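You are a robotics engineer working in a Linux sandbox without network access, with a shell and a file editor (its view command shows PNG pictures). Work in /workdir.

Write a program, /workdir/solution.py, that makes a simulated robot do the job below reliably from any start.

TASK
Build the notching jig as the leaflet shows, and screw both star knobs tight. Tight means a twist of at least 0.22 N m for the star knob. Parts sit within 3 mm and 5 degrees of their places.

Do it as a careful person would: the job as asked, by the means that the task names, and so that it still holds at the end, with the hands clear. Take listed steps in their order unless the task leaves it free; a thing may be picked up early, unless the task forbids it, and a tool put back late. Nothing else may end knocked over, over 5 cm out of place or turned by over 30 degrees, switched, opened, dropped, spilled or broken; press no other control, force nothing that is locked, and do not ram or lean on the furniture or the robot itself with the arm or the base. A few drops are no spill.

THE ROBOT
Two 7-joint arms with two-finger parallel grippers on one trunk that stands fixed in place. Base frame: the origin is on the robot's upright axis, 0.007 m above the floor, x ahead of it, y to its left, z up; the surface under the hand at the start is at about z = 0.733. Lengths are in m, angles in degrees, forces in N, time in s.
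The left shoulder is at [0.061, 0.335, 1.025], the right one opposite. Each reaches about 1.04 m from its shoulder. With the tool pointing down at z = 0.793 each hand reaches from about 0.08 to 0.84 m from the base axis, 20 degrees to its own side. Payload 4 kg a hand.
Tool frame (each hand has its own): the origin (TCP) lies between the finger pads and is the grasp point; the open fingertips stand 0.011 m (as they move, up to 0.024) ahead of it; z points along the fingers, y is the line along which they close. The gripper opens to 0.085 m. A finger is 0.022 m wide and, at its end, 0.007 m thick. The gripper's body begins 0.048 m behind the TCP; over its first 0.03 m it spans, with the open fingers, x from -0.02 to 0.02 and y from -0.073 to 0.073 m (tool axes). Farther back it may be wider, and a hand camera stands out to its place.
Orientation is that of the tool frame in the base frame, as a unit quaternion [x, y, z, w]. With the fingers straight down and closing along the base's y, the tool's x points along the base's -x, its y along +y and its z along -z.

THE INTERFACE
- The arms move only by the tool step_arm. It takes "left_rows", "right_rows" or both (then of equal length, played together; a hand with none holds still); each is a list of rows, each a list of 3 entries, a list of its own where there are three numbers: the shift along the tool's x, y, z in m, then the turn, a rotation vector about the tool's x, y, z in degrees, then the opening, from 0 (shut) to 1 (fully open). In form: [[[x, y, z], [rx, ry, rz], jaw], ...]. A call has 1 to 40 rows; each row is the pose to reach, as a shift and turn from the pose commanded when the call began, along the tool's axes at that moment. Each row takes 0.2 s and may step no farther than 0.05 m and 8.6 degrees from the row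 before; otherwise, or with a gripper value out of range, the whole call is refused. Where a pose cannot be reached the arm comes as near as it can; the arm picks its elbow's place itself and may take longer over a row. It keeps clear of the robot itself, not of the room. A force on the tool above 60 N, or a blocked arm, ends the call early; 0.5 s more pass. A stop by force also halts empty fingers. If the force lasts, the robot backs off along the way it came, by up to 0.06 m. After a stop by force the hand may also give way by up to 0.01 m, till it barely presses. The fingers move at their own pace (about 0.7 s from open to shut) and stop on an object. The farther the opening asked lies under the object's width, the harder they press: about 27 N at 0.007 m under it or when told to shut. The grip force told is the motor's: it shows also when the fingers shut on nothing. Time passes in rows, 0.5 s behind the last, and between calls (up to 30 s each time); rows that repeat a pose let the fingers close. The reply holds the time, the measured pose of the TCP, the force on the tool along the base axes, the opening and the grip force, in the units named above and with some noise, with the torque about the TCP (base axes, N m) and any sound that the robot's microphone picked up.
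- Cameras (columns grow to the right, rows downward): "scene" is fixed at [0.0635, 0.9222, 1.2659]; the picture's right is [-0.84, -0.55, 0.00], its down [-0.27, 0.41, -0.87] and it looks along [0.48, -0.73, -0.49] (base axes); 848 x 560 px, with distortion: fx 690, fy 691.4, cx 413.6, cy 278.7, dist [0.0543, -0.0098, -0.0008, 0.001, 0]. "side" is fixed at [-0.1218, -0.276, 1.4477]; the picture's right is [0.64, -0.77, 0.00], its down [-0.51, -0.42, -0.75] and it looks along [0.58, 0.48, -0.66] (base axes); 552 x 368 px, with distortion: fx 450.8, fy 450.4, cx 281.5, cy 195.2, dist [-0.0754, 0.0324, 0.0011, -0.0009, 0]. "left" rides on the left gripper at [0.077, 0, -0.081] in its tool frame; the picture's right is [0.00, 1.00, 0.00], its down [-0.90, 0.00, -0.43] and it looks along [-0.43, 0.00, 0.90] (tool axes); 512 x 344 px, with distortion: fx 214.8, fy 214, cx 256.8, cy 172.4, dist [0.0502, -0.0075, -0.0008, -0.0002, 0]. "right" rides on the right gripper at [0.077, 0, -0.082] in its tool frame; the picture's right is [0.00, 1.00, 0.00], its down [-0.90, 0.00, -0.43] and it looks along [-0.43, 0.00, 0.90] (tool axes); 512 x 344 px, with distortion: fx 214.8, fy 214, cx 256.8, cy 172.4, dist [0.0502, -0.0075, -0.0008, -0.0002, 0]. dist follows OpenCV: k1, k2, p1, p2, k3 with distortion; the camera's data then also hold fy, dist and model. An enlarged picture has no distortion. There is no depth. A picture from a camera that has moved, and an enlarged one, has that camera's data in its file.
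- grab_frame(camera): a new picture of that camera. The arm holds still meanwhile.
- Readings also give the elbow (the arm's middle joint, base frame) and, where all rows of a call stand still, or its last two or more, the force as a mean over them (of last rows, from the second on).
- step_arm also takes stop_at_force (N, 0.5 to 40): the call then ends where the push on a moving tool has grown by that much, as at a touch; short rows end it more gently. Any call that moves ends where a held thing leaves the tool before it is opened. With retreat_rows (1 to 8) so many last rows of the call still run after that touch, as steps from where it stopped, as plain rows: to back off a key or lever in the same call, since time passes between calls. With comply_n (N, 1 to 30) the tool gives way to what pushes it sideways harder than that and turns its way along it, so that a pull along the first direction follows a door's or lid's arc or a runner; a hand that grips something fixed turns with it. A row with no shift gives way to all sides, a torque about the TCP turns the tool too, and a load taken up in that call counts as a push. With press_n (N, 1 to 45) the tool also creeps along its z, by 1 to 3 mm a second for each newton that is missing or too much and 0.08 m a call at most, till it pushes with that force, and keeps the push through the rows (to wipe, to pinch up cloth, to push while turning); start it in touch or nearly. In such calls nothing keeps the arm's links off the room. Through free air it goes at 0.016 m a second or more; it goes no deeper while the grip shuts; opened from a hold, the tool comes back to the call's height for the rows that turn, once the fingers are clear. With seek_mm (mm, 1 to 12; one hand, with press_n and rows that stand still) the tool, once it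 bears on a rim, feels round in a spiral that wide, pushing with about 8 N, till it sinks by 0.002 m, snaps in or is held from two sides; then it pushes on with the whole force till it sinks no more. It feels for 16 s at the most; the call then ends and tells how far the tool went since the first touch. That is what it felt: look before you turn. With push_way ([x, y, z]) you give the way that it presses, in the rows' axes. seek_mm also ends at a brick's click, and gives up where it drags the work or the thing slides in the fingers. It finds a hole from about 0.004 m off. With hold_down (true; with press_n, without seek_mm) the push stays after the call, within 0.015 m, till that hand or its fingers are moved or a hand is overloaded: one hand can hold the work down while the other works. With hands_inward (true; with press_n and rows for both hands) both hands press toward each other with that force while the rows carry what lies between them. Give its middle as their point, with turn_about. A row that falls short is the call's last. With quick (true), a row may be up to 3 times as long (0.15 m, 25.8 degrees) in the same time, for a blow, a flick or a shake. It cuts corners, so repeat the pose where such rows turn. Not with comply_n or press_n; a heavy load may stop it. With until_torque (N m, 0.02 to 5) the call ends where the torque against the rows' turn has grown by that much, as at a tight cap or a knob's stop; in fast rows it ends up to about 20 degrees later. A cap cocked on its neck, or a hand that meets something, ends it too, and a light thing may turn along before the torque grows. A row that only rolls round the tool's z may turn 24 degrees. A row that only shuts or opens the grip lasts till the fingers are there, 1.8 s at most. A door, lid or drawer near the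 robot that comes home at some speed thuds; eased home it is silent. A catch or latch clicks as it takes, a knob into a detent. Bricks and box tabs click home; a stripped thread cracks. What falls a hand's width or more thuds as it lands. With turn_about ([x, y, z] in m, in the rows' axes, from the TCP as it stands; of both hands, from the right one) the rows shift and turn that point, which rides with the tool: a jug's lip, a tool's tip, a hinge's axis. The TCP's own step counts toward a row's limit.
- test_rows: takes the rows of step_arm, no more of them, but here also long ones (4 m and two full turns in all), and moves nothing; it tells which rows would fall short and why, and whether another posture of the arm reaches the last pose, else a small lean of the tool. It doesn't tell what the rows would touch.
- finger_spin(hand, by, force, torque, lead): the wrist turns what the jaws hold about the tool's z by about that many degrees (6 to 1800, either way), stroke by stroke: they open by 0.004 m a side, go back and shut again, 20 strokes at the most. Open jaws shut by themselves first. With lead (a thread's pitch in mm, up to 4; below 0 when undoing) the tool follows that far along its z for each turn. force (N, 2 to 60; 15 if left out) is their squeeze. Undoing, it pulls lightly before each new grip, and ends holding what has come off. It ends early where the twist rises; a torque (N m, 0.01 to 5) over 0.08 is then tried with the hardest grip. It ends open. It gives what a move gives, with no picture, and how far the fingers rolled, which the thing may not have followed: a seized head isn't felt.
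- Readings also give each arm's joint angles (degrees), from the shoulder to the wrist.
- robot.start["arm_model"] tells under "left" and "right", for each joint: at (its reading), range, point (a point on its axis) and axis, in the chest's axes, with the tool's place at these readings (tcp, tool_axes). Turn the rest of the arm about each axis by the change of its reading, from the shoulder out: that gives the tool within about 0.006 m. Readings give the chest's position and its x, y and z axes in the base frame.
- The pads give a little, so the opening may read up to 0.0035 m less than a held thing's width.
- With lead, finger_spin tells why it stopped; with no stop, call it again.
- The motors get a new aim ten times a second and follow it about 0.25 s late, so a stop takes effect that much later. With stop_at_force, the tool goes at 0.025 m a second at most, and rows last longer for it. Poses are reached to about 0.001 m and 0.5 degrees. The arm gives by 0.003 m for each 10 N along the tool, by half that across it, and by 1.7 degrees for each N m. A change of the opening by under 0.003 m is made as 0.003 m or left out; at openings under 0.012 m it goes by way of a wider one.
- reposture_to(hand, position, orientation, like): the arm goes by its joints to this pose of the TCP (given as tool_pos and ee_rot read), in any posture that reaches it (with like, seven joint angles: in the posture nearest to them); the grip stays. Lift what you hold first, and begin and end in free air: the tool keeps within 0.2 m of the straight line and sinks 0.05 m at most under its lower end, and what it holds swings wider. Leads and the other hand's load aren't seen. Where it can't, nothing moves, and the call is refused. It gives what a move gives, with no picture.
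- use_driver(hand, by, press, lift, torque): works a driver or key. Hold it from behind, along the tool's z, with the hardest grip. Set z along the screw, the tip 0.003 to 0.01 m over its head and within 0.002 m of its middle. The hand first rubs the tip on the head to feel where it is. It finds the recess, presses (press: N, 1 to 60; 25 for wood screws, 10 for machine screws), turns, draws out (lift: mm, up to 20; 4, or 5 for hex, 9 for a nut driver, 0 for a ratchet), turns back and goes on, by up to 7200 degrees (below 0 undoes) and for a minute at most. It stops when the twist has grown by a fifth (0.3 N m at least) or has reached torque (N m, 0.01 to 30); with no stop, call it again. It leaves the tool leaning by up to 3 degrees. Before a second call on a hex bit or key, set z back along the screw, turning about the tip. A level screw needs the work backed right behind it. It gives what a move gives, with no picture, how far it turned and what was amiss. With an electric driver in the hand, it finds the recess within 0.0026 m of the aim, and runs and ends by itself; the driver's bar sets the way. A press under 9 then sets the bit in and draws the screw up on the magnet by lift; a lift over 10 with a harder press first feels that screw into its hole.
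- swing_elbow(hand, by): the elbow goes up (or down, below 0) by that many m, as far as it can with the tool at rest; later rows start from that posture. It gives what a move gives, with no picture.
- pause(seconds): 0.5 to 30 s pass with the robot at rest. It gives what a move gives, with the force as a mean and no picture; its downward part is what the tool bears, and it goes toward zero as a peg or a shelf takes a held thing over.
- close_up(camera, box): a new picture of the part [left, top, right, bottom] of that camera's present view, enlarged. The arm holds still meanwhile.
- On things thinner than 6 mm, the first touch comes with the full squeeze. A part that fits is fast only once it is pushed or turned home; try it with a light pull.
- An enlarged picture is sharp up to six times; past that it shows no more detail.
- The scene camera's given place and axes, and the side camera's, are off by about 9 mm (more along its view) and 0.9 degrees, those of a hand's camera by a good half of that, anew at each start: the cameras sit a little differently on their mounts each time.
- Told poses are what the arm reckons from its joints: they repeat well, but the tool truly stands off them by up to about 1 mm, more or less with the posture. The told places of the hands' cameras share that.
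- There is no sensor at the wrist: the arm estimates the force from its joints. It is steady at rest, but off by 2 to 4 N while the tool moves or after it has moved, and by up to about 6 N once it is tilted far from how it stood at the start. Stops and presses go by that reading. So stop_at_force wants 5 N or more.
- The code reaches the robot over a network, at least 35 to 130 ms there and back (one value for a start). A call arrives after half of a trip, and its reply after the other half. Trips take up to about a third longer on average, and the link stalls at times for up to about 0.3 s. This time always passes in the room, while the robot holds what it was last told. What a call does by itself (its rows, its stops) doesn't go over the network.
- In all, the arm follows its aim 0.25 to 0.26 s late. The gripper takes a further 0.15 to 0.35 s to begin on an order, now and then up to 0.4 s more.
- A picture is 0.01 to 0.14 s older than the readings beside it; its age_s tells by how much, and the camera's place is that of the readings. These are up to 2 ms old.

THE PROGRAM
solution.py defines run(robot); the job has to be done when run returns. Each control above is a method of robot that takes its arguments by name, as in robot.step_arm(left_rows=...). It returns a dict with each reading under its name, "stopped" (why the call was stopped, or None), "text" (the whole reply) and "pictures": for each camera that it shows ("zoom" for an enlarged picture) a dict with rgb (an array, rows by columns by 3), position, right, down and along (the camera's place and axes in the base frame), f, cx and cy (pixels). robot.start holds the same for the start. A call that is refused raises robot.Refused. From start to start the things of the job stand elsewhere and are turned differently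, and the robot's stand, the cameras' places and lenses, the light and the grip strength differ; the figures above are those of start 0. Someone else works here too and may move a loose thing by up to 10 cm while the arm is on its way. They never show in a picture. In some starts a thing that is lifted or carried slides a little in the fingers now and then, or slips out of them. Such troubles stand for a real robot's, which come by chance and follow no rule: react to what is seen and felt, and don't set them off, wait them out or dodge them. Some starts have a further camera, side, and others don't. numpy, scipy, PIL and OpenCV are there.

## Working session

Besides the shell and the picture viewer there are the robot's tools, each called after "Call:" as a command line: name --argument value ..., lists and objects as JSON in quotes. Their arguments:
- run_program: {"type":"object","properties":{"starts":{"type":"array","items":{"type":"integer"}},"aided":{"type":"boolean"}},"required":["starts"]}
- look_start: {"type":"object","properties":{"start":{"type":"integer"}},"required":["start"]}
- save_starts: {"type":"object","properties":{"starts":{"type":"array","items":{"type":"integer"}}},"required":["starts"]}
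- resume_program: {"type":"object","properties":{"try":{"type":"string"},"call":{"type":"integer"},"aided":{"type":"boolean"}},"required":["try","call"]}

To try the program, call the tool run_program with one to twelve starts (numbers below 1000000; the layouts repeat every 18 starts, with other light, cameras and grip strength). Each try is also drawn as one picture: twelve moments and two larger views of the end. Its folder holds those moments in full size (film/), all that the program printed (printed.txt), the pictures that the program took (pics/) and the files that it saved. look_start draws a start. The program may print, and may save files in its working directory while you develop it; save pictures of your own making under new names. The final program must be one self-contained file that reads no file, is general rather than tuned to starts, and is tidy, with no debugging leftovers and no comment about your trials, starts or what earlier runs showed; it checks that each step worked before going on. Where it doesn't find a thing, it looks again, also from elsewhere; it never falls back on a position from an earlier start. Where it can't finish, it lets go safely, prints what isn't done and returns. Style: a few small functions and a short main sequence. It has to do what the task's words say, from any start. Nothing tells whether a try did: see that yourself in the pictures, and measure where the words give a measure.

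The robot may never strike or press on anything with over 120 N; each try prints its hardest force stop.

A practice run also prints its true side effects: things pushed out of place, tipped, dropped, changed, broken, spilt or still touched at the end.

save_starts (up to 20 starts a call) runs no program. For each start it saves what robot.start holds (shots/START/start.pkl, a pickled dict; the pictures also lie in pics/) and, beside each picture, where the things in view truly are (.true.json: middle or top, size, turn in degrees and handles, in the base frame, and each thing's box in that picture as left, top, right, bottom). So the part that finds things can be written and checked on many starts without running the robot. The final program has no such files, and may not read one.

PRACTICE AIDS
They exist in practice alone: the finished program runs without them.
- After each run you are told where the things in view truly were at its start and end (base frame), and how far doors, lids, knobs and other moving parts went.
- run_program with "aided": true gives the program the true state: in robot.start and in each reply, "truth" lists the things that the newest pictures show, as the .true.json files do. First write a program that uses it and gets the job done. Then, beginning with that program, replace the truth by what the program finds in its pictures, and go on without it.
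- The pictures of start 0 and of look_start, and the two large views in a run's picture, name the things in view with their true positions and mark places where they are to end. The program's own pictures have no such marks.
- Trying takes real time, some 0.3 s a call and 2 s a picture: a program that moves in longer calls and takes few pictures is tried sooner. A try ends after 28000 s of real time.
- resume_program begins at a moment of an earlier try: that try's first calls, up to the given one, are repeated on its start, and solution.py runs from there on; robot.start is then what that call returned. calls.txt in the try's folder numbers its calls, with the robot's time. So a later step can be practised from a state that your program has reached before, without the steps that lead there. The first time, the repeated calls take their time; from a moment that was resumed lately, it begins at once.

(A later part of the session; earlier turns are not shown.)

```bash
cd /workdir; cat dev/src/d_hand.py dev/src/e_find.py
```

```text
# ---------------------------------------------------------------- hands

DOWN = pose(turn=(0, 180, 0))


def upright(place, yaw, lean=(0, 0, 0)):
    """A tool pose that points down, turned by yaw and then leant by a level rotation vector."""
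    return pose(place, lean) @ at(yaw=yaw) @ DOWN


def yaw_and_lean(T):
    lean = unit(np.cross(-UP, T[:3, 2])) * np.degrees(np.arccos(np.clip(-T[2, 2], -1, 1)))
    return bearing((pose(turn=-lean) @ T @ DOWN)[:, 0]), lean


def camera_pose(picture):
    axes = Rotation.from_matrix(np.c_[picture["right"], picture["down"], picture["along"]])
    return pose(1000 * np.array(picture["position"]), axes.as_rotvec(degrees=True))


class Hand:
    """One arm with its gripper and its camera. T is the tool's measured pose, and the setbacks
    are poses at which something went wrong."""

    def __init__(self, robot, side):
        self.robot, self.side, self.opening, self.load = robot, side, 85, None
        self.sign = 1 if side == "left" else -1
        self.setbacks = []
        self.note(robot.start)
        model = robot.start["arm_model"][side]
        joints = 1000 * np.array([*model["point"][1::2], model["tcp"]])
        self.shoulder = 1000 * np.array(robot.start["chest position"]) + joints[0]
        self.upper_arm, self.forearm, self.length = norm(np.diff(joints, axis=0), axis=1)
        self.lens = robot.start["pictures"][side]
        self.told_mount = inv(self.T) @ camera_pose(self.lens)
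        self.mount = Body(self.told_mount)
        self.rest = upright((330, 500 * self.sign, 1060), 180 + 30 * self.sign)

    def note(self, reply):
        self.reply = reply
        turn = Rotation.from_quat(self.reading("ee_rot")).as_rotvec(degrees=True)
        self.T = pose(1000 * self.reading("tool_pos"), turn)
        return reply["stopped"]

    def reading(self, name):
        return np.array(self.reply[f"{self.side}_{name}"])

    @property
    def width(self):
        return 1000 * float(self.reading("gripper_width"))

    @property
    def overbent(self):
        """Whether the wrist has gone past straight, so that it does not roll as expected."""
        return self.reading("joint angles")[5] < -10

    def joints(self, T):
        """Where elbow and wrist are for this tool pose, with the elbow up."""
        wrist = T[:3, 3] - self.length * T[:3, 2]
        far, way = norm(wrist - self.shoulder), unit(wrist - self.shoulder)
        along = np.clip((self.forearm ** 2 - self.upper_arm ** 2 + far ** 2) / (2 * far * self.forearm), -1, 1)
        return wrist - self.forearm * (along * way - np.sqrt(1 - along ** 2) * unit(UP - way * way[2])), wrist

    def links(self, T):
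        """Points along the arm."""
        elbow, wrist = self.joints(T)
        joints = [self.shoulder, elbow, wrist, apply(T, (0, 0, -90))]
        return np.vstack([np.linspace(a, b, 8) for a, b in zip(joints, joints[1:])])

    def posture(self, T):
        """The arm's stretch (1 is straight), the wrist's bend and its roll."""
        elbow, wrist = self.joints(T)
        forearm = unit(wrist - elbow) @ T[:3, :3]
        return norm(wrist - self.shoulder) / (self.upper_arm + self.forearm), np.degrees(np.arccos(forearm[2])), bearing(forearm)

    def strain(self, T):
        """How awkward a pose is for this arm; infinite where it is out of reach."""
        stretch, bend, roll = self.posture(T)
        to_other_arm = norm(self.joints(T)[1][:2] - self.shoulder[:2] * (1, -1))
        if not (0.345 < stretch < 0.985 and 12 < bend < 110 and to_other_arm > 175):
            return np.inf
        setbacks = sum(abs((T - setback) * (60, 60, 60, 1)).max() < 25 for setback in self.setbacks)
        return (30 * max(stretch - 0.93, 0.42 - stretch, 0) + max(30 - bend, 0) / 10
                + abs(roll) / 400 + max(abs(roll) - 150, 0) / 8 + 20 * setbacks)

    def pressings(self, spots):
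        """Poses in which the shut fingers bear on one of these spots, each after its cost."""
        leans = [np.zeros(3), *circle(0, 0, 0, 15, 8), *circle(0, 0, 0, 30, 8), *circle(0, 0, 0, 42, 12)]
        for spot, lean, yaw in itertools.product(spots, leans, range(0, 360, 60)):
            T = upright(spot, yaw, lean) @ at(z=-fingertips(0))
            if self.strain(T) < np.inf:
                yield max(self.strain(T), self.strain(at(z=100) @ T)) + norm(lean) / 30, T

    def play(self, poses, start=None, **options):
        """One call through these poses; tells why it was stopped, if it was."""
        steps = [offset(self.T if start is None else start, T) for T in poses]
        rows = [[(step[:3] / 1000).tolist(), step[3:].tolist(), float(self.opening) / 85] for step in steps]
        stopped = self.note(self.robot.step_arm(**{f"{self.side}_rows": rows}, **options))
        if self.load and (self.width < 3 or "left the tool" in str(stopped)):
            lost, self.load = self.load, None
            lost.carrier = lost.local = None
            raise Trouble(f"the {lost.name} slipped out of the fingers")
        return stopped

    def path(self, goal, pace, detour=0, extra_turn=0):
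        """Poses on the way to the goal. With a detour the turn is made that much nearer to the robot."""
        (yaw, lean), (goal_yaw, goal_lean) = yaw_and_lean(self.T), yaw_and_lean(goal)
        stops = [np.r_[self.T[:3, 3], yaw, lean], np.r_[goal[:3, 3], yaw + wrap(goal_yaw - yaw) + extra_turn, goal_lean]]
        if detour:
            middle = (stops[0][:3] + stops[1][:3]) / 2
            middle += detour * unit((self.shoulder - middle) * (1, 1, 0))
            stops[1:1] = [np.r_[middle, stop[3:]] for stop in stops]
        poses = []
        for a, b in zip(stops, stops[1:]):
            rows = int(max(norm((b - a)[:3]) / pace, norm((b - a)[3:]) / 7)) + 1
            poses += [upright(v[:3], v[3], v[4:]) for v in np.linspace(a, b, rows + 1)[1:]]
        return poses

    def winding(self, path):
        """How far the wrist will be rolled at the end of the path."""
        rolls = [-self.sign * self.reading("joint angles")[6], *(self.posture(T)[2] for T in path)]
        return abs(np.degrees(np.unwrap(np.radians(rolls))[-1]))

    def route(self, goal, pace=30, detour=0):
        """The path that turns the way that the wrist allows."""
        return min((self.path(goal, pace, detour, extra_turn) for extra_turn in (0, -360, 360)), key=self.winding)

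    def follow(self, poses):
        poses, start = [*poses, poses[-1], poses[-1]], self.T
        for k in range(0, len(poses), 16):
            stopped = self.play(poses[k:k + 16], start)
            start = poses[k:k + 16][-1]
            miss = offset(self.T, start)
            if stopped or norm(miss[:3]) > 15 or norm(miss[3:]) > 6:
                self.setbacks.append(poses[-1])
                raise Trouble(f"the {self.side} hand's move ended early ({stopped or 'out of reach'})")

    def move(self, goal, pace=30):
        self.follow(self.path(goal, pace))

    def settle(self, goal, within=0.3):
        """Small corrections, till the tool stands right over the goal."""
        for attempt in range(10):
            aside, turned = norm(goal[:2, 3] - self.T[:2, 3]), abs(offset(self.T, goal)[3:]).max()
            if max(aside, turned, abs(goal[2, 3] - self.T[2, 3]) / 3) < within * (1 + attempt / 10):
                return
            self.move(goal)

    def lower(self, by, step=1.5, force=8):
        """Straight down, stopping at a touch. Returns how far the tool stayed short."""
        floor = self.T[2, 3] - by
        depths = np.linspace(0, by, min(int(by / step), 37) + 2)[1:]
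        self.play([at(z=-depth) @ self.T for depth in (*depths, by)], stop_at_force=force)
        return self.T[2, 3] - floor

    def rise(self, by):
        """Straight up, gently at first."""
        heights = by * np.linspace(0, 1, int(np.sqrt(by)) + 2)[1:] ** 2
        self.follow([at(z=height) @ self.T for height in heights])

    def press(self, slide=(0, 0, 0), **options):
        poses = [at(*shift) @ self.T for shift in np.linspace((0, 0, 0), slide, 6 + int(norm(slide) / 2))]
        self.play(poses, push_way=(-UP @ self.T[:3, :3]).tolist(), **options)

    def twist(self, about, by, pace=8, **options):
        """Turns clockwise round an upright thread, sinking as the thread does."""
        axis = at(*about[:3, 3])
        angles = [*np.linspace(0, by, int(abs(by) / pace) + 2)[1:], by]
        return self.play([axis @ at(z=-a * LEAD / 360, yaw=-a) @ inv(axis) @ self.T for a in angles], **options)

    def mean_twist(self, about, step):
        """Turns on in six small steps. The arm's estimate of the twist scatters, so it is averaged."""
        readings = []
        for _ in range(6):
            self.twist(about, step, 2)
            readings.append(self.reading("torque")[2])
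        return np.mean(readings)

    def straighten(self):
        """To the resting pose, with the elbow up."""
        like = [-self.sign * bearing(self.rest[:3, 3] - self.shoulder), 0, 0, 105, 0, 75, 0]
        if abs(self.reading("joint angles") - like).max() > 25 or norm(offset(self.T, self.rest)[:3]) > 20:
            self.note(self.robot.reposture_to(hand=self.side, position=(self.rest[:3, 3] / 1000).tolist(), like=like,
                                              orientation=Rotation.from_matrix(self.rest[:3, :3]).as_quat().tolist()))

    def jaws(self, opening):
        self.opening = opening
        self.play([self.T] * 3)

    def look(self, *regions):
        """One enlarged picture of each region (some points, or None for all there is to see)."""
        pictures = [self.robot.close_up(camera=self.side, box=self.box(region))["pictures"]["zoom"] for region in regions]
        self.T = camera_pose(pictures[-1]) @ inv(self.told_mount)
        stance = Body(self.T, gripper_shape(self.width))
        return [View(picture, stance, self.mount) for picture in pictures]

    def box(self, region):
        size = np.array(self.lens["rgb"].shape[1::-1])
        if region is None:
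            return [0, 0, *size.tolist()]
        p = apply(inv(self.T @ self.mount.T), region)
        rays = (p[:, :2] / np.maximum(p[:, 2:], 1)).clip(-2, 2)
        rays *= 1 + self.lens["dist"][0] * (rays ** 2).sum(axis=1, keepdims=True)
        px = (rays * self.lens["f"] + (self.lens["cx"], self.lens["cy"])).clip(0, size)
        half = size * np.clip(((np.ptp(px, axis=0) + 16) / size).max(), 1 / 6, 1) / 2
        middle = np.clip((px.min(axis=0) + px.max(axis=0)) / 2, half, size - half)
        return [int(v) for v in (*(middle - half), *(middle + half))]


# ---------------------------------------------------------------- finding by colour

def top_view(views, tone, height):
    """Two maps of the table at this height: how much each cell has the tone, and whether any
    view sees the table through it."""
    points = np.dstack([GRID, np.full(GRID.shape[:2], height)])
    toned, weights, empty = 0, 1e-3, 0
    for view in views:
        red, green, blue = view.rgb[..., 0], view.rgb[..., 1], blueness(view.rgb)
        table = blue >= min(0.125, blue.max())
        looks = np.dstack([blue, (red - green) / (red + green + 6), red / (np.median(green[table]) + 1)])
        clear = np.ones(red.shape)
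        for corners in view.stance.shape.corners:
            cv2.fillConvexPoly(clear, cv2.convexHull(view.project(apply(view.stance.T, corners)).astype(np.int32)), 0)
        px = view.project(points)
        weight = sample(cv2.erode(clear, np.ones((13, 13)), borderValue=0), px) * unit(view.camera[:3, 3] - points)[..., 2] ** 4
        toned, weights = toned + weight * sample(cv2.inRange(looks, *tone) / 255, px), weights + weight
        empty = np.maximum(empty, sample(1.0 * table, px) * (weight > 0.1))
    return toned / weights, empty


def likely_places(filled, empty, corners):
    """The places, best first, where the corners' outline is filled and its margin is empty."""
    radius = norm(corners[:, :2], axis=1).max()
    half = int(radius / CELL) + 6
    yaws, scores = np.arange(0, 180, 3 if radius > 100 else 10), []
    for yaw in yaws:
        inside = np.zeros((2 * half + 1,) * 2)
        outline = apply(at(yaw=yaw), corners)[:, 1::-1] / CELL + half
        cv2.fillConvexPoly(inside, cv2.convexHull((16 * outline).astype(np.int32)), 1, shift=4)
        margin = cv2.dilate(inside, cv2.getStructuringElement(cv2.MORPH_ELLIPSE, (11, 11))) - inside
        scores.append(cv2.filter2D(filled, -1, inside / inside.sum()) ** 2 * cv2.filter2D(empty, -1, margin / margin.sum()))
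    best, turned = np.max(scores, axis=0), yaws[np.argmax(scores, axis=0)]
    peaks = (best >= cv2.dilate(best, np.ones((9, 9)))) & (best > 0.05)
    found = sorted(zip(best[peaks], GRID[peaks], turned[peaks]), key=FIRST, reverse=True)
    return [at(x, y, yaw=yaw) for _, (x, y), yaw in found[:100]]


def likely_bars(points):
    """The middles and directions, as poses, of the two bars that hold the most of these points."""
    points = np.random.default_rng(0).permutation(points)[:2000]
    for _ in range(2):
        if len(points) > 20:
            ways = unit(points - np.roll(points, 1, axis=0))
            near = (norm(np.cross(points - points[:, None], ways[:, None]), axis=2) < 25) & (cdist(points, points) < 240)
            members = near[near.sum(axis=1).argmax()]
            bar, points = points[members], points[~members]
            way = np.linalg.svd(bar - bar.mean(axis=0))[2][0]
            yield at(*bar.mean(axis=0), bearing(way)) @ pose(turn=(0, -np.degrees(np.arcsin(way[2])), 0))
```

```bash
cd /workdir; sed -n 1,360p dev/src/f_job.py
```

```text
# ---------------------------------------------------------------- the job

Plan = namedtuple("Plan", "cost hand tool tipped width here there")


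class Part(Body):
    """A part of the kit. It is widest at the height `waist`, looks the same after a turn by
    `period`, and comes to lie by one of the turns in `falls` if it tips over."""

    def __init__(self, name, shape, tone, waist, period=360, falls=(), reversible=False):
        super().__init__(None, shape, name)
        self.tone, self.waist, self.period, self.falls, self.reversible = tone, waist, period, falls, reversible
        self.outline = np.vstack(shape.corners)
        self.long = bool(np.ptp(self.outline[:, 0]) > 100)
        self.base = self.seat = self.entry = self.grips = self.source = None

    def goes(self, base, seat, entry, *grips):
        """It belongs at `seat` on its base, and first meets that base `entry` higher up. A grip is
        the jaws' yaw, the width there, the height of the contact and the fingertips' reach past it."""
        self.base, self.seat, self.entry, self.grips = base, seat, entry, grips
        return self

    @property
    def mounted(self):
        return self.base is not None and self.carrier is self.base

    @property
    def corners(self):
        return apply(self.T, self.outline)

    @property
    def home(self):
        return self.base.T @ self.seat

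    @property
    def fallen(self):
        return self.T[2, 2] < 0.7

    @property
    def leeway(self):
        """Lying level, it may shift and turn on its ground; leaning, it may move in all ways."""
        up = self.T[2, :3] ** 2
        return np.r_[10.1 - 10 * up, 0.05 + 10 * up] if up.max() > 0.999 else np.full(6, 5.0)

    def engaged(self, height):
        """Whether it is in line with its seat, and less than this height above it."""
        miss = offset(self.home, self.T)
        return norm(miss[:2]) + self.long * abs(wrap(miss[5], self.period)) < 2 and miss[2] < height

    def turns(self):
        """The turns after which it looks the same."""
        flips = [at(), pose((0, 0, 2 * self.waist), (180, 0, 0))] if self.reversible else [at()]
        return [flip @ at(yaw=yaw) for flip in flips for yaw in range(0, 360, self.period)]

    def rests(self):
        """Its poses on a level top, each centred over the origin."""
        for turn in ((0, 0, 0), *self.falls):
            corners = apply(pose(turn=turn), self.outline)
            yield pose(-corners.min(axis=0) - np.ptp(corners, axis=0) * (0.5, 0.5, 0), turn)

    def leanings(self, T):
        """Poses like this one, but propped up at an end or at a side."""
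        middle, along = apply(T, (0, 0, self.waist)), unit(T[:3, 0] * (1, 1, 0))
        for turn in (*np.outer((-40, -20, 20, 40), np.cross(UP, along)), -35 * along, 35 * along):
            leant = pose(middle, turn) @ at(*-middle) @ T
            yield at(z=apply(T, self.outline)[:, 2].min() - apply(leant, self.outline)[:, 2].min()) @ leant

    def holds(self, leans, grips=None, frame=at()):
        """The ways to hold it: the tool's pose on the part, the width between the jaws, a cost."""
        for (rank, (yaw, width, height, depth)), flip, lean in itertools.product(enumerate(grips or self.grips), (0, 180), leans):
            aside = np.clip(-lean / 4, -5, 5) if depth < 5 else 0
            depth -= (11 - abs(aside)) * abs(np.sin(np.radians(lean))) * (depth > 5)
            tool = frame @ at(0, 0, height, yaw + flip) @ DOWN @ pose(turn=(0, lean, 0)) @ at(-aside, 0, depth - fingertips(width))
            if self.shape.distance(apply(tool, hand_points(width + 12))).min() > 2:
                yield tool, width, rank + abs(lean) / 15 + 3 * (abs(lean) > 30)

    def side_holds(self):
        """Holds for a long part that lies on its side, which leave its middle free."""
        width, roll = self.shape.corners[0][:, 2].max(), -90 * np.sign(self.T[2, 1])
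        for x in (-100, 100):
            yield from self.holds(LEANS[1:-1], [(0, width, 0, 7)], pose((x, 0, width / 2), (roll, 0, 0)))

    def slanted_holds(self, goal):
        """Holds that are clear of the ground both as the part lies and as it will lie at the goal."""
        ups = goal[2, :3], self.T[2, :3]
        for axis, lean in itertools.product(np.r_[np.eye(3), -np.eye(3)], (-24, -8, 0, 8, 24)):
            if abs(ups @ axis).max() > 0.4 or np.dot(*ups) < -0.3:
                continue
            spread, back = self.outline @ axis, unit(sum(ups) * (1 - abs(axis)))
            width = round(np.ptp(spread))
            tool = pose(UP * self.waist * (1 - abs(axis)) + axis * (spread.min() + width / 2))
            tool[:3, :3] = np.c_[np.cross(back, axis), axis, -back]
            tool = tool @ pose(turn=(0, lean, 0)) @ at(z=8 - fingertips(width))
            for up in ups:
                tool = at(*up * max((self.outline @ up).min() + 0.7 - (apply(tool, hand_points(width)) @ up).min(), 0)) @ tool
            pads = list(itertools.product((-9, 0, 9), (2 - width / 2, width / 2 - 2), [fingertips(width) - 2]))
            if max(tool[:3, 2] @ up for up in ups) < -0.58 and self.shape.distance(apply(tool, pads)).min() < 0:
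                yield tool, width, abs(lean) / 15


class Job:
    def __init__(self, robot):
        self.robot = robot
        self.hands = [Hand(robot, "left"), Hand(robot, "right")]
        self.table, self.calibrated, self.surveys = 740.0, False, 0
        deck = self.deck = Part("deck", deck_shape(), PALE, 14)
        self.holder = Part("washer holder", holder_shape(), YELLOW, 7)
        self.leaflet = Part("leaflet", leaflet_shape(), ANY, 3)
        self.index = Part("index block", index_shape(), DARK, 9, 180, [(90, 0, 0), (0, 90, 0)], reversible=True)
        self.index.goes(deck, at(52, 48, 14, 90), 6, (0, 6, 14, 6))
        self.fence = Part("fence", fence_shape(), YELLOW, 23, 360, [(90, 0, 0), (-90, 0, 0)])
        self.fence.goes(deck, at(0, 58, 20), 53.2, (0, 20, 36, 17))
        self.washers = [Part("washer", washer_shape(), GREY, 2, 20)
                        .goes(deck, at(x, 58, 62), 11.2, (0, 24, 1.5, 4), (0, 24, 1.5, 0.6)) for x in (-125, 125)]
        self.knobs = [Part("star knob", knob_shape(), DARK, 19, 72, [(0, -58, 0), (0, -90, 0), (0, 180, 0)])
                      .goes(deck, at(x, 58, 65), 8.2, (90, 37, 19, 13)) for x in (-125, 125)]
        self.stop = Part("stop block", stop_shape(), RED, 39, 180, [(90, 0, 0), (0, 90, 0), (180, 0, 0)])
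        self.stop.goes(self.fence, at(-68, 0, 4, 90), 38, (90, 41, 38, 14), (0, 30, 46, 6))
        self.bridge = Part("bridge", bridge_shape(), YELLOW, 12, 180, [(90, 0, 0)])
        self.bridge.goes(deck, at(0, -70, 20), 14, (0, 18, 23, 16))
        self.steps = [self.index, self.fence, *self.washers, *self.knobs, self.stop, self.bridge]

    @property
    def scene(self):
        return [body for body in (self.deck, self.holder, self.leaflet, *self.steps) if body.local is not None]

    # ---- moving about

    def crowding(self, points, *ignored):
        """A cost for how near these points come to the table and the things on it."""
        gaps = [body.gap(points) for body in self.scene if body not in ignored]
        return sum(max(10 - gap, 0) ** 2 / 20 + 100 * (gap < 0) for gap in gaps) + 100 * (points[:, 2].min() < self.table)

    def tightness(self, T, opening, *ignored):
        """A cost for how little room a hand has at this pose."""
        corners = np.vstack([body.corners for body in self.scene if body not in ignored])
        poked = hand_shape(opening).distance(apply(inv(T), corners)).min() < 0
        return self.crowding(apply(T, hand_points(opening)), *ignored) + 100 * poked

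    def take_turn(self, hand):
        """The other hand makes room for this one."""
        for other in self.hands:
            if other is not hand and norm(offset(other.T, other.rest)[:3]) > 20:
                self.park(other)

    def park(self, hand):
        if hand.T[2, 3] < self.table + 280:
            self.fly(hand, hand.rest)
        hand.straighten()

    def lifted(self, T):
        """This pose of a part, raised to the height at which things are carried."""
        return at(z=max(self.table + CARRY_HEIGHT + 25 * (1 - T[2, 2]) + min(150 * abs(T[2, 0]), 60) - T[2, 3], 20)) @ T

    def fly(self, hand, goal):
        """Through the air to the goal, by the route with the most room."""
        if hand.load and not hand.load.long and hand.overbent:
            hand.rise(150)
            hand.straighten()
        points = hand_points(hand.opening)[::3]
        if hand.load:
            points = np.r_[points, apply(hand.load.local, hand.load.shape.edges[::10, :3])]
        routes = [hand.route(goal, detour=detour) for detour in (0, 1, 100, 200)]
        costs = [k / 10 + max(self.crowding(apply(T, points), hand.load) + 50 * np.isinf(hand.strain(T)) for T in route[::2])
                 for k, route in enumerate(routes)]
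        hand.follow(routes[np.argmin(costs)])

    def best_turn(self, hand, part, place, tool, width, arriving=False):
        """Of the part's like turns at this place, the one that suits the hand best, and its cost.
        Arriving, the fingertips go no lower than the seat."""
        best, lowest = (np.inf, None), apply(tool, hand_points(width + 12))[:, 2].min()
        tool = at(z=max(1 - lowest, 0) * (arriving and place[2, 2] > 0.9)) @ tool
        for turn in part.turns():
            cost = max(hand.strain(T @ turn @ tool) for T in (place, self.lifted(place)))
            if cost < best[0]:
                best = min(best, (cost + self.tightness(place @ turn @ tool, width + 12, part), turn), key=FIRST)
        return best

    def plan(self, part, goal, holds):
        """The best way to take the part to the goal. A far part may be tipped a little by the grip."""
        plans = []
        for hand, (tool, width, cost) in itertools.product(self.hands, holds):
            arrival, there = self.best_turn(hand, part, goal, tool, width, arriving=True)
            for tip in (0, -7, 7, -14, 14) if part.period > 90 and not part.fallen else (0,):
                tipped = tool @ at(z=15) @ pose(turn=(tip, 0, 0)) @ at(z=-15)
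                departure, here = self.best_turn(hand, part, part.T, tipped, width)
                plans.append(Plan(cost + departure + arrival + abs(tip) / 2, hand, tool, tipped, width, here, there))
        return min(plans, key=FIRST, default=Plan(np.inf, *[None] * 6))

    # ---- measuring

    def measure(self, views, part, reach, leeway=None):
        before = part.T
        if fit(views, [part], {part: leeway or part.leeway}, reach, self.scene) < 0.4:
            part.T = before
            raise Trouble(f"the {part.name} is not where it was expected")

    def measure_base(self, hand, part, reach):
        views = hand.look(None, apply(part.home, circle(0, 0, 0, 45, 8)))
        for base in dict.fromkeys((self.deck, part.base)):
            self.measure(views, base, reach)

    def measure_load(self, hand):
        """Measures the held part anew if it has slid in the fingers."""
        part = hand.load
        near = part.shape.edges[:, :3][abs(apply(part.local, part.shape.edges[:, :3])[:, 0] - 60) < (45 if part.long else 99)]
        views = hand.look(part.corners, apply(part.T, near)) if part.long else hand.look(part.corners)
        return follow_slide(views, part, abs(part.local[1, :3]), self.scene)

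    # ---- handling

    def hover(self, hand, part, tool, width):
        self.take_turn(hand)
        hand.opening = max(width + 12, 24)
        self.fly(hand, self.lifted(part.T) @ tool)

    def touch(self, hand, T):
        hand.opening = 0
        self.fly(hand, at(z=100) @ T)
        hand.move(at(z=15) @ T)
        hand.lower(20)

    def straddle(self, hand, part, tool, leeway=None):
        """From above the part: measures it and lowers the open fingers round it."""
        self.measure(hand.look(part.corners), part, 4, leeway)
        above = at(z=part.corners[:, 2].max() + 36 - (part.T @ tool)[2, 3])
        hand.move(above @ part.T @ tool)
        self.measure(hand.look(part.corners), part, 2, leeway)
        hand.settle(above @ part.T @ tool, 0.4)
        if hand.lower(hand.T[2, 3] - (part.T @ tool)[2, 3], 3) > 3:
            hand.setbacks.append(part.T @ tool)
            raise Trouble(f"the fingers met something over the {part.name}")

    def grasp(self, part, plan):
        if plan.cost > 100:
            raise Trouble(f"there is no way to handle the {part.name}")
        hand, part.T = plan.hand, part.T @ plan.here
        self.hover(hand, part, plan.tipped, plan.width)
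        self.straddle(hand, part, plan.tipped)
        hand.jaws(0)
        if abs(hand.width - plan.width + 1) > 3.5:
            hand.setbacks.append(hand.T)
            raise Trouble(f"the fingers missed the {part.name}")
        return hand

    def pick(self, part, plan):
        hand = self.grasp(part, plan)
        views = hand.look(part.corners)
        part.source, part.T = part.T, part.T @ plan.tipped @ inv(plan.tool)
        part.T = part.T @ at(yaw=offset(part.T, hand.T @ inv(plan.tool))[5])
        across = abs(plan.tool[:3, 1])
        leeway = np.r_[0.01 + 2 * across, 5.05 - 5 * across] if part.long else (2, 2, 2, 5, 5, 0.01 if part is self.index else 5)
        fit(views, [part], {part: np.minimum(part.leeway, leeway)}, 2, self.scene)
        hand.load = part
        part.attach(hand)
        hand.rise((self.lifted(part.T) - part.T)[2, 3])
        return hand

    def present(self, hand, part):
        """Brings the held part just over the place where it enters its seat."""
        aside = at(y=-0.7 * part.seat[1, 3] * part.long)
        self.fly(hand, self.lifted(part.base.T @ aside @ part.seat) @ inv(part.local))
        self.measure_load(hand)
        self.measure_base(hand, part, 6)
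        hand.move(part.home @ at(z=part.entry + 5) @ inv(part.local))
        if self.measure_load(hand) < 0.45:
            raise Trouble(f"the {part.name} has shifted in the fingers")
        if not part.long:
            self.measure_base(hand, part, 2)
        hand.settle(part.home @ at(z=part.entry + 5) @ inv(part.local))

    def insert(self, hand, part):
        """Lowers the part into its seat, feeling for the way if it lands on a rim."""
        tips = apply(inv(part.local), hand_points(hand.width))[:, 2].min()
        floor = part.home[2, 3] + max(1.7 - tips, 0)
        hand.lower(part.T[2, 3] - floor + 0.7)
        for seek in (2, 2, 4):
            if part.T[2, 3] > floor + 1.5:
                hand.press(press_n=7, seek_mm=seek)
        if part.T[2, 3] <= floor + 1.5:
            return True
        hand.rise(part.home[2, 3] + part.entry + 15 - part.T[2, 3])
        return False

    def start_thread(self, hand, knob):
        """Sets the knob on its stud and gives it a first turn."""
        hand.lower(9)
        hand.twist(knob.T, STROKE, press_n=5)
        self.measure_load(hand)
        self.measure_base(hand, knob, 3)
        if knob.engaged(knob.entry):
            return True
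        hand.twist(knob.T, -STROKE - 20)
        hand.rise(15)
        return False

    def let_go(self, hand):
        if hand.load:
            hand.load.attach(None)
        hand.load = None
        hand.jaws(min(max(hand.width + 10, 16), 85))
        hand.rise(40)

    def set_down(self, hand, place):
        part = hand.load
        self.fly(hand, self.lifted(place) @ inv(part.local))
        self.measure_load(hand)
        hand.move(at(z=30) @ place @ inv(part.local))
        hand.lower(part.T[2, 3] - place[2, 3] + 0.5, 3)
        self.let_go(hand)
        part.T = place
        self.rise_clear(hand)

    def rise_clear(self, hand):
        hand.rise(max(self.table + CARRY_HEIGHT + 24 - hand.T[2, 3], 1))

    def check_seat(self, hand, part):
        """Looks whether the part that was let go sits where it belongs."""
        rise = offset(part.home, part.T)[2] if part in self.knobs else 0
        turn = offset(part.home, part.T)[5] if part in self.knobs else 0
        views = hand.look(None, part.corners)
        self.measure(views, self.deck, 4)
        guesses = [part.home @ at(z=rise, yaw=turn)] + [part.T] * part.long
        share, part.T = best_of(self.tried(part, views, guesses, 2))
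        if share < 0.55 or not part.engaged(rise + 2):
            raise Trouble(f"the {part.name} does not sit in its place")

    def way_out(self, part):
        """The shift that takes a part into the open, not far from the deck."""
        outline, options = apply(part.T, part.shape.edges[::10, :3]) + 11 * UP, []
        around = np.vstack([outline + aside for aside in circle(0, 0, 0, 20, 8)])
        for shift in (*circle(0, 0, 0, 35, 16), *circle(0, 0, 0, 60, 16)):
            cost = self.crowding(around + shift, part) + sum(self.crowding(outline + k / 4 * shift, part) for k in (1, 2, 3, 4))
            end = part.T[:3, 3] + shift
            options.append((cost + norm(end - self.deck.T[:3, 3]) / 100 + max(abs(end[0] - 500) - 170, 0) / 10, shift))
        return min(options, key=FIRST)[1]

    def drag(self, part):
        """Draws a part that cannot be gripped where it lies into the open, under the fingertips."""
        shift, line = self.way_out(part), apply(part.T, (0, 0, part.waist)) + np.outer(np.arange(50), UP)
        spot = line[part.shape.distance(apply(inv(part.T), line)) < 1][-1]
        for spots in ([spot], circle(*spot, 9, 8)):
            cost, hand, T = min(((cost + self.tightness(T, 0, part), hand, T) for hand in self.hands
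                                 for cost, T in hand.pressings(spots)), key=FIRST, default=(np.inf, None, None))
            if cost < 100:
                break
        else:
            raise Trouble(f"there is no way to handle the {part.name}")
        self.take_turn(hand)
        self.touch(hand, T)
        hand.press(shift, press_n=8)
        self.rise_clear(hand)
        self.park(hand)
        part.T = at(*shift) @ part.T
        self.find(part, self.survey())

    def plan_relays(self, part, rest):
        """The plans that put a small part on the deck in this posture, each with its place; the best first."""
        places = [self.deck.T @ at(x, -15, 20, yaw) @ rest for x in (-50, 15) for yaw in range(0, 360, 40)]
        options = [(self.plan(part, place, part.slanted_holds(place)), place) for place in places]
```

```bash
cd /workdir; sed -n 361,700p dev/src/f_job.py; cat dev/src/g_main.py
```

```text
        return sorted([(plan.cost, plan, place @ plan.there) for plan, place in options if plan.cost < 100], key=FIRST)

    def relay(self, part):
        """Puts a small part on the deck, where both hands get at it: upright, or so that it can be stood up next."""
        start, (standing, *lying) = part.T, part.rests()
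        options = self.plan_relays(part, standing)
        for cost, plan, part.T in [] if options else [option for rest in lying for option in self.plan_relays(part, rest)[:12]]:
            options += [(cost + onward[0], plan, part.T) for onward in self.plan_relays(part, standing)[:1]]
        part.T = start
        if options:
            _, plan, place = min(options, key=FIRST)
            self.set_down(self.pick(part, plan), place)
        else:
            self.drag(part)

    def plan_passing(self, part, giver, taker):
        """Its cost, the giver's plan, where the hands meet, the taker's hold and where it puts the part."""
        side = np.sign(part.T[2, 1])
        meeting = at(500, 0, self.table + 180, 180 * (side != giver.sign)) @ pose(turn=(45 * side, 0, 0))
        lift = min((Plan(cost + giver.strain(part.T @ tool) + giver.strain(self.lifted(part.T) @ tool) + giver.strain(meeting @ tool)
                         + self.tightness(part.T @ tool, width + 12, part), giver, tool, tool, width, at(), at())
                    for tool, width, cost in part.side_holds()), key=FIRST)
        tool, width, _ = min(part.holds([0]), key=lambda hold: taker.strain(meeting @ hold[0]))
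        places = [at(x, y, self.table, yaw) for x in (350, 420, 490) for y in range(-150, 250, 50) for yaw in range(0, 360, 30)]
        cost, place = min(((self.crowding(apply(T @ at(z=11), part.shape.edges[::10, :3]), part) + taker.strain(T @ tool)
                            + self.best_turn(giver, part, T, tool, width)[0] + norm((T - part.home)[:3, 3]) / 200, T)
                           for T in [*places, self.deck.T @ at(0, -15, 20), self.deck.T @ at(0, -15, 20, 180)]), key=FIRST)
        return lift.cost + cost, lift, meeting, taker, tool, place

    def pass_over(self, part):
        """Stands up a long part that lies on its side, by passing it from one hand to the other."""
        _, lift, meeting, taker, tool, place = min((self.plan_passing(part, *hands) for hands in (self.hands, self.hands[::-1])), key=FIRST)
        if lift.cost > 100:
            self.drag(part)
            return
        giver = self.pick(part, lift)
        giver.rise(70)
        self.fly(giver, meeting @ lift.tool)
        self.measure_load(giver)
        taker.opening = 50
        self.fly(taker, part.T @ tool @ at(z=-90))
        self.measure(taker.look(None), part, 6, (5, 5, 5, 1, 3, 3))
        taker.move(part.T @ tool, 10)
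        taker.jaws(0)
        giver.load, taker.load, part.source = None, part, place
        part.attach(taker)
        part.local = inv(tool)
        giver.jaws(lift.width + 25)
        giver.move(giver.T @ at(z=-80), 10)
        self.park(giver)
        self.set_down(taker, place)

    def make_ready(self, part):
        """Stands the part up or moves it, till one hand can take it home. Returns the plan for that."""
        for _ in range(5):
            if part.T is None:
                raise Trouble(f"the {part.name} was not found")
            for x in () if part.fallen else (0, -45, 45, 70) if part.long else (0,):
                plan = self.plan(part, part.home, part.holds([0] if part in self.knobs else LEANS, frame=at(x)))
                if plan.cost < 100:
                    return plan
            (self.relay if not part.long else self.pass_over if part.fallen else self.drag)(part)
        raise Trouble(f"the {part.name} cannot be brought to its place")

    def mount(self, part):
        if part.mounted:
            return
        plan, join = self.make_ready(part), self.start_thread if part in self.knobs else self.insert
        hand = self.pick(part, plan)
        part.seat = part.seat @ plan.there @ at(yaw=STROKE / 2 * (part in self.knobs))
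        for _ in range(2):
            self.present(hand, part)
            if join(hand, part):
                break
        else:
            raise Trouble(f"the {part.name} does not go home")
        self.let_go(hand)
        self.check_seat(hand, part)
        part.attach(part.base)
        self.rise_clear(hand)

    # ---- tightening

    def prop(self, helper, arm):
        """The best pose for pressing the deck down, clear of these points of the other arm."""
        options, points = [], hand_points(0)[::5]
        spots = apply(self.deck.T, [(x, y, 20) for x in (-132, -60, 0, 60, 132) for y in (-45, -10)])
        for cost, T in helper.pressings(spots):
            links = helper.links(T)
            gap = min(cdist(apply(T, points), arm).min(), cdist(links, arm).min() - 50, cdist(links[:, :2], arm[:, :2]).min())
            options.append((cost + max(220 - gap, 0) ** 2 / 1000 + 100 * (gap < 120), T))
        options = sorted(options, key=FIRST)[:40]
        return min(((cost + self.crowding(apply(T, points), self.deck), T) for cost, T in options), key=FIRST, default=(np.inf, None))

    def plan_tightening(self, knob, place):
        """Its cost, the hand that turns the knob with its hold, and the helping hand with its pose."""
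        plans, (tool, width, _) = [], next(knob.holds([0]))
        for hand, helper in (self.hands, self.hands[::-1]):
            cost, turn = self.best_turn(hand, knob, place, tool, width)
            extra, prop = self.prop(helper, hand.links(place @ tool)) if cost < 100 else (0, None)
            plans.append((cost + extra, hand, at(1.3) @ tool, width, turn, helper, prop))
        return min(plans, key=FIRST)

    def draw_near(self, deck):
        """Slides the deck a little, by its fence, if a stud is out of easy reach."""
        start, options = deck.T, []
        for shift in (np.zeros(3), *circle(0, 0, 0, 42, 12)):
            deck.T = at(*shift) @ start
            cost = max(self.plan_tightening(knob, knob.home)[0] for knob in self.knobs)
            if cost < 6 and not options:
                return
            points = apply(deck.T, deck.shape.edges[::10, :3])
            options.append((cost + self.crowding(points, deck, *[part for part in self.steps if part.mounted]), shift))
        deck.T, shift = start, at(*min(options, key=FIRST)[1])
        hand = self.grasp(self.fence, self.plan(self.fence, shift @ self.fence.T, self.fence.holds(LEANS)))
        hand.move(shift @ hand.T, 3)
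        deck.T = shift @ start
        self.let_go(hand)
        self.rise_clear(hand)
        self.measure(hand.look(None), deck, 6)

    def tighten(self, knob):
        """One hand presses the deck down while the other screws the knob home."""
        cost, hand, tool, width, turn, helper, prop = self.plan_tightening(knob, knob.T)
        if cost > 100:
            raise Trouble("the deck cannot be held for tightening")
        knob.T = knob.T @ turn @ at(yaw=STROKE / 2)
        self.hover(hand, knob, tool, width)
        self.touch(helper, prop)
        helper.press(press_n=14, hold_down=True)
        self.straddle(hand, knob, tool, (3, 3, 3, 0.05, 0.05, 10))
        self.screw(hand, knob, tool)
        self.let_go(hand)
        helper.play([at(z=20) @ helper.T] * 2)
        self.rise_clear(helper)
        self.rise_clear(hand)

    def screw(self, hand, knob, tool):
        """Stroke by stroke, till the knob is down on its washer and has taken the twist."""
        wound = 0
        for stroke in range(30):
            hand.jaws(0)
            start = hand.T
            stopped = hand.twist(knob.T, STROKE, until_torque=TIGHT + 0.16)
            seated = stopped and offset(knob.home, knob.T)[2] < 2.5
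            twist = hand.mean_twist(knob.T, 4) if seated else 0
            hand.jaws(hand.width + 10)
            if seated and twist - hand.mean_twist(knob.T, -4) > TIGHT:
                return
            turned = wrap(offset(start, hand.T)[5] - 90) + 90
            back = knob.period * round((wound + turned) / knob.period)
            wound += turned - back
            knob.T = knob.T @ at(z=-turned * LEAD / 360, yaw=back - turned)
            hand.follow(hand.route(knob.T @ tool))
            if stroke % 2 or stopped:
                self.measure_knob(hand, knob)
                hand.move(knob.T @ tool)
        raise Trouble("a star knob does not get tight")

    def measure_knob(self, hand, knob):
        """Finds the knob between the open fingers, however far it has followed them."""
        views, guess, options = hand.look(knob.corners), knob.T, []
        for yaw in (0, 24, -24):
            knob.T = guess @ at(yaw=yaw)
            options.append((fit(views, [knob], {knob: (3, 3, 1, 0.05, 0.05, 15)}, 3, self.scene) - abs(yaw) / 500, knob.T))
        knob.T = best_of(options)[1]

    # ---- finding things

    def look_down(self, hand, x, y, *regions):
        """Takes the camera over this spot, or as near as the arm reaches, and looks."""
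        self.take_turn(hand)
        out = np.array([x, y + 70 * hand.sign]) - hand.shoulder[:2]
        place = hand.shoulder[:2] + unit(out) * np.clip(norm(out), 300, 640)
        hand.opening = 85
        hand.follow(hand.route(upright((*place, 1040), 180 + 70 * hand.sign, (0, -8, 0)), pace=45))
        return hand.look(*regions)

    def survey(self):
        """Views of the whole table along a zigzag, which runs the other way each time."""
        self.surveys += 1
        return [view for hand, ys in zip(self.hands, ((520, 400, 280, 160), (-260, -150, -40, 70)))
                for k, y in enumerate(ys) for view in self.look_down(hand, (660, 380)[(k + self.surveys) % 2], y, None)]

    def calibrate(self, hand):
        """Finds how the camera sits on the hand, from views of the deck from several sides."""
        self.take_turn(hand)
        deck, views, options = self.deck, [], []
        guess, out = deck.T, (deck.T[:3, 3] - hand.shoulder) * (1, 1, 0)
        outward = np.cross(unit(out), UP) * max(norm(out) - 540, 0) / 7.5
        for tip, roll in ((-24, -70), (-24, 70), (24, 70), (24, -70)):
            self.fly(hand, upright(guess[:3, 3], bearing(out) + 180 + roll, outward + tip * unit(out)) @ at(-15, 0, -195))
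            views += hand.look(deck.corners)
        free = {deck: (10, 10, 10, 0.15, 0.15, 5), hand.mount: (5, 5, 5, 0.6, 0.6, 0.6)}
        stances = {view.stance: (0.3, 0.3, 0.3, 0.05, 0.05, 0.05) for view in views}
        for yaw in (0, 180):
            deck.T, hand.mount.T = guess @ at(yaw=yaw), hand.told_mount
            fit(views, [deck], free, 12)
            options.append((fit(views, [deck], free, 3), deck.T, hand.mount.T))
        _, deck.T, hand.mount.T = max(options, key=FIRST)
        if fit(views, [deck], {**free, **stances}, 2) < 0.5:
            hand.mount.T = hand.told_mount
            raise Trouble("the deck cannot be made out")
        self.table = deck.T[2, 3]

    def guesses(self, part, views, ground=None):
        """Poses that suit the part's colour and outline, on the table or on top of another thing."""
        level = self.table + (ground.shape.corners[0][:, 2].max() if ground else 0)
        for rest in part.rests():
            waist = apply(at(z=level) @ rest, [(0, 0, part.waist)])
            toned, empty = top_view(views, part.tone, waist[0, 2])
            maps = (toned, 1 - toned) if ground else ((1 - empty + toned * (1 - empty / 2)) / 2, empty)
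            places = [place for place in likely_places(*maps, apply(rest, part.outline))
                      if not any(body.gap(apply(place, waist)) < 0 for body in self.scene if body is not part)
                      and (not ground or ground.gap(apply(place, [(0, 0, level)])) < 1 + 150 * part.long)]
            for place, yaw in itertools.product(places[:4 if part.base else 1], (0, part.period / 2 if rest[2, 2] > 0.9 else 180)):
                yield place @ at(z=level, yaw=yaw) @ rest

    def slants(self, part, views):
        """Poses for a long part that lies aslant on the jig, by where its colour hangs in the air."""
        points = np.vstack([np.insert(GRID[top_view(views, part.tone, z)[0] > 0.8], 2, z, axis=1)
                            for z in self.table + np.arange(5, 125, 8)])
        points = points[norm(points - self.deck.T[:3, 3], axis=1) < 450]
        eyes, others = [view.camera[:3, 3] for view in views], set(self.scene) - {part, self.deck}
        clear = np.sum([view.shows(eye + 1.5 * (points - eye), others) for view, eye in zip(views, eyes)], axis=0)
        for T, yaw, x, roll in itertools.product(likely_bars(points[clear > 0]), range(0, part.period, 180),
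                                                 range(-80, 81, 20), range(-90, 91, 45)):
            yield T @ at(x, yaw=yaw) @ pose(turn=(roll, 0, 0)) @ at(z=-part.waist)

    def tried(self, part, views, guesses, reach=None):
        """The guesses fitted to the views nearest to them, each with its agreement."""
        options, twins = [], [body for body in self.scene if body.name == part.name and body is not part]
        for part.T in guesses:
            near = sorted(views, key=lambda view: norm(view.camera[:3, 3] - part.T[:3, 3]))[:4]
            share = fit(near, [part], {part: part.leeway}, reach or (12 if part.long else 5), self.scene)
            if all(norm((twin.T - part.T)[:3, 3]) > 20 for twin in twins):
                options.append((share, part.T))
        return options

    def find(self, part, views):
        """Finds the part where it was last seen, or else wherever it is now."""
        part.attach(None)
        known = [] if part.T is None else [part.T]
        if part in self.washers and self.holder.T is not None:
            known += [self.holder.T @ at(x, 0, 24) for x in (-52, -2, 2, 52)]
        share, T = best_of(self.tried(part, views, known))
        if share < SURE:
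            share, T = self.search(part, views, known)
        part.T = T if share > (0.55 if part.base else 0.25) else None
        if part.source is not None and share > SURE and part.engaged(1.5 + part.entry * (part in self.knobs)):
            part.attach(part.base)

    def search(self, part, views, known):
        """Searches the table; if that leaves a doubt, also the tops of things, and looks closely."""
        options = self.tried(part, views, [*known, *self.guesses(part, views)])
        share, part.T = best_of(options)
        plain = share > SURE and part.source is None and not part.fallen and part not in (self.fence, *self.washers)
        if plain or not part.base:
            return share, part.T
        tops = [T for ground in (self.deck, self.holder) if ground in self.scene for T in self.guesses(part, views, ground)]
        if part.source is not None:
            tops.append(part.home @ at(z=part.entry * (part in self.knobs)))
        best = self.inspect(part, options + self.tried(part, views, tops))
        if best[0] > SURE or part.source is None or not part.long:
            return best
        x, y, _ = self.deck.T[:3, 3]
        views = views + [self.look_down(hand, x + shift, y - 40 * hand.sign, None)[0] for hand in self.hands for shift in (-140, 140)]
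        return best_of([best, self.inspect(part, self.tried(part, views, self.slants(part, views)))])

    def inspect(self, part, options):
        """Looks closely at the most likely places, from two sides, and picks the pose that fits best."""
        best = (0, None)
        for _ in range(3):
            if not options or best[0] > SURE:
                break
            part.T = best_of(options)[1]
            x, y, _ = place = part.T[:3, 3]
            hand = min(self.hands, key=lambda hand: norm(hand.shoulder - place))
            views = [self.look_down(hand, x + shift, y + shift, part.corners)[0] for shift in (-60, 60)]
            near = [T for _, T in sorted(options, key=FIRST) if norm(T[:3, 3] - place) < 60][-8:]
            found = self.tried(part, views, near)
            if best_of(found)[0] < 0.8 and not part.long:
                found += [(share - 0.1, T) for level in near for share, T in self.tried(part, views, part.leanings(level))]
            best = best_of([best, *found])
            options = [option for option in options if norm(option[1][:3, 3] - place) >= 60]
        return best

    def take_stock(self):
        """Looks over the table and finds everything that is not built in yet."""
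        views, deck = self.survey(), self.deck.T
        if self.calibrated:
            self.find(self.deck, views)
        else:
            self.deck.T = next(self.guesses(self.deck, views), None)
        if self.deck.T is None:
            self.deck.T = deck
            raise Trouble("the deck was not found")
        if not self.calibrated:
            for hand in self.hands[::-1]:
                self.calibrate(hand)
            self.calibrated = True
        for part in (self.leaflet, self.holder, *self.steps[::-1]):
            if not part.mounted:
                self.find(part, views)

    # ---- coping with trouble

    def put_back(self, hand):
        if hand.load and not hand.load.engaged(hand.load.entry):
            self.rise_clear(hand)
            self.set_down(hand, hand.load.source)

    def land(self, hand):
        """Lowers what is still held till it rests on something."""
        if hand.load:
            hand.lower(max(hand.load.corners[:, 2].min() - self.table, 1), 3)

    def recover(self):
        """Lets go of everything safely and takes both hands out of the way."""
        low = [hand for hand in self.hands if hand.load or hand.T[2, 3] < self.table + 230]
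        for action, hands in ((self.put_back, low), (self.land, low), (self.let_go, low), (self.rise_clear, low),
                              (self.park, self.hands), (Hand.straighten, self.hands)):
            for hand in hands:
                with suppress(Trouble, self.robot.Refused):
                    action(hand)

    def persist(self, step, *arguments):
        """Does the step. After a mishap it lets go, looks the table over again and starts anew."""
        for attempt in range(ATTEMPTS):
            try:
                if attempt or not self.calibrated:
                    self.take_stock()
                return step(*arguments)
            except (Trouble, self.robot.Refused) as trouble:
                print(f"Trouble: {trouble}")
                self.recover()
        raise Trouble(f"it did not work in {ATTEMPTS} attempts")


def run(robot):
    job = Job(robot)
    job.recover()
    for done, part in enumerate(job.steps):
        try:
            if part is job.knobs[0]:
                job.persist(job.draw_near, job.deck)
            job.persist(job.mount, part)
            if part in job.knobs:
                job.persist(job.tighten, part)
        except Trouble as trouble:
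            print(f"Stopped at the {part.name}: {trouble}. Not done:", ", ".join(rest.name for rest in job.steps[done:]))
            return
    job.recover()
    print("The jig is built and both star knobs are tight.")
```

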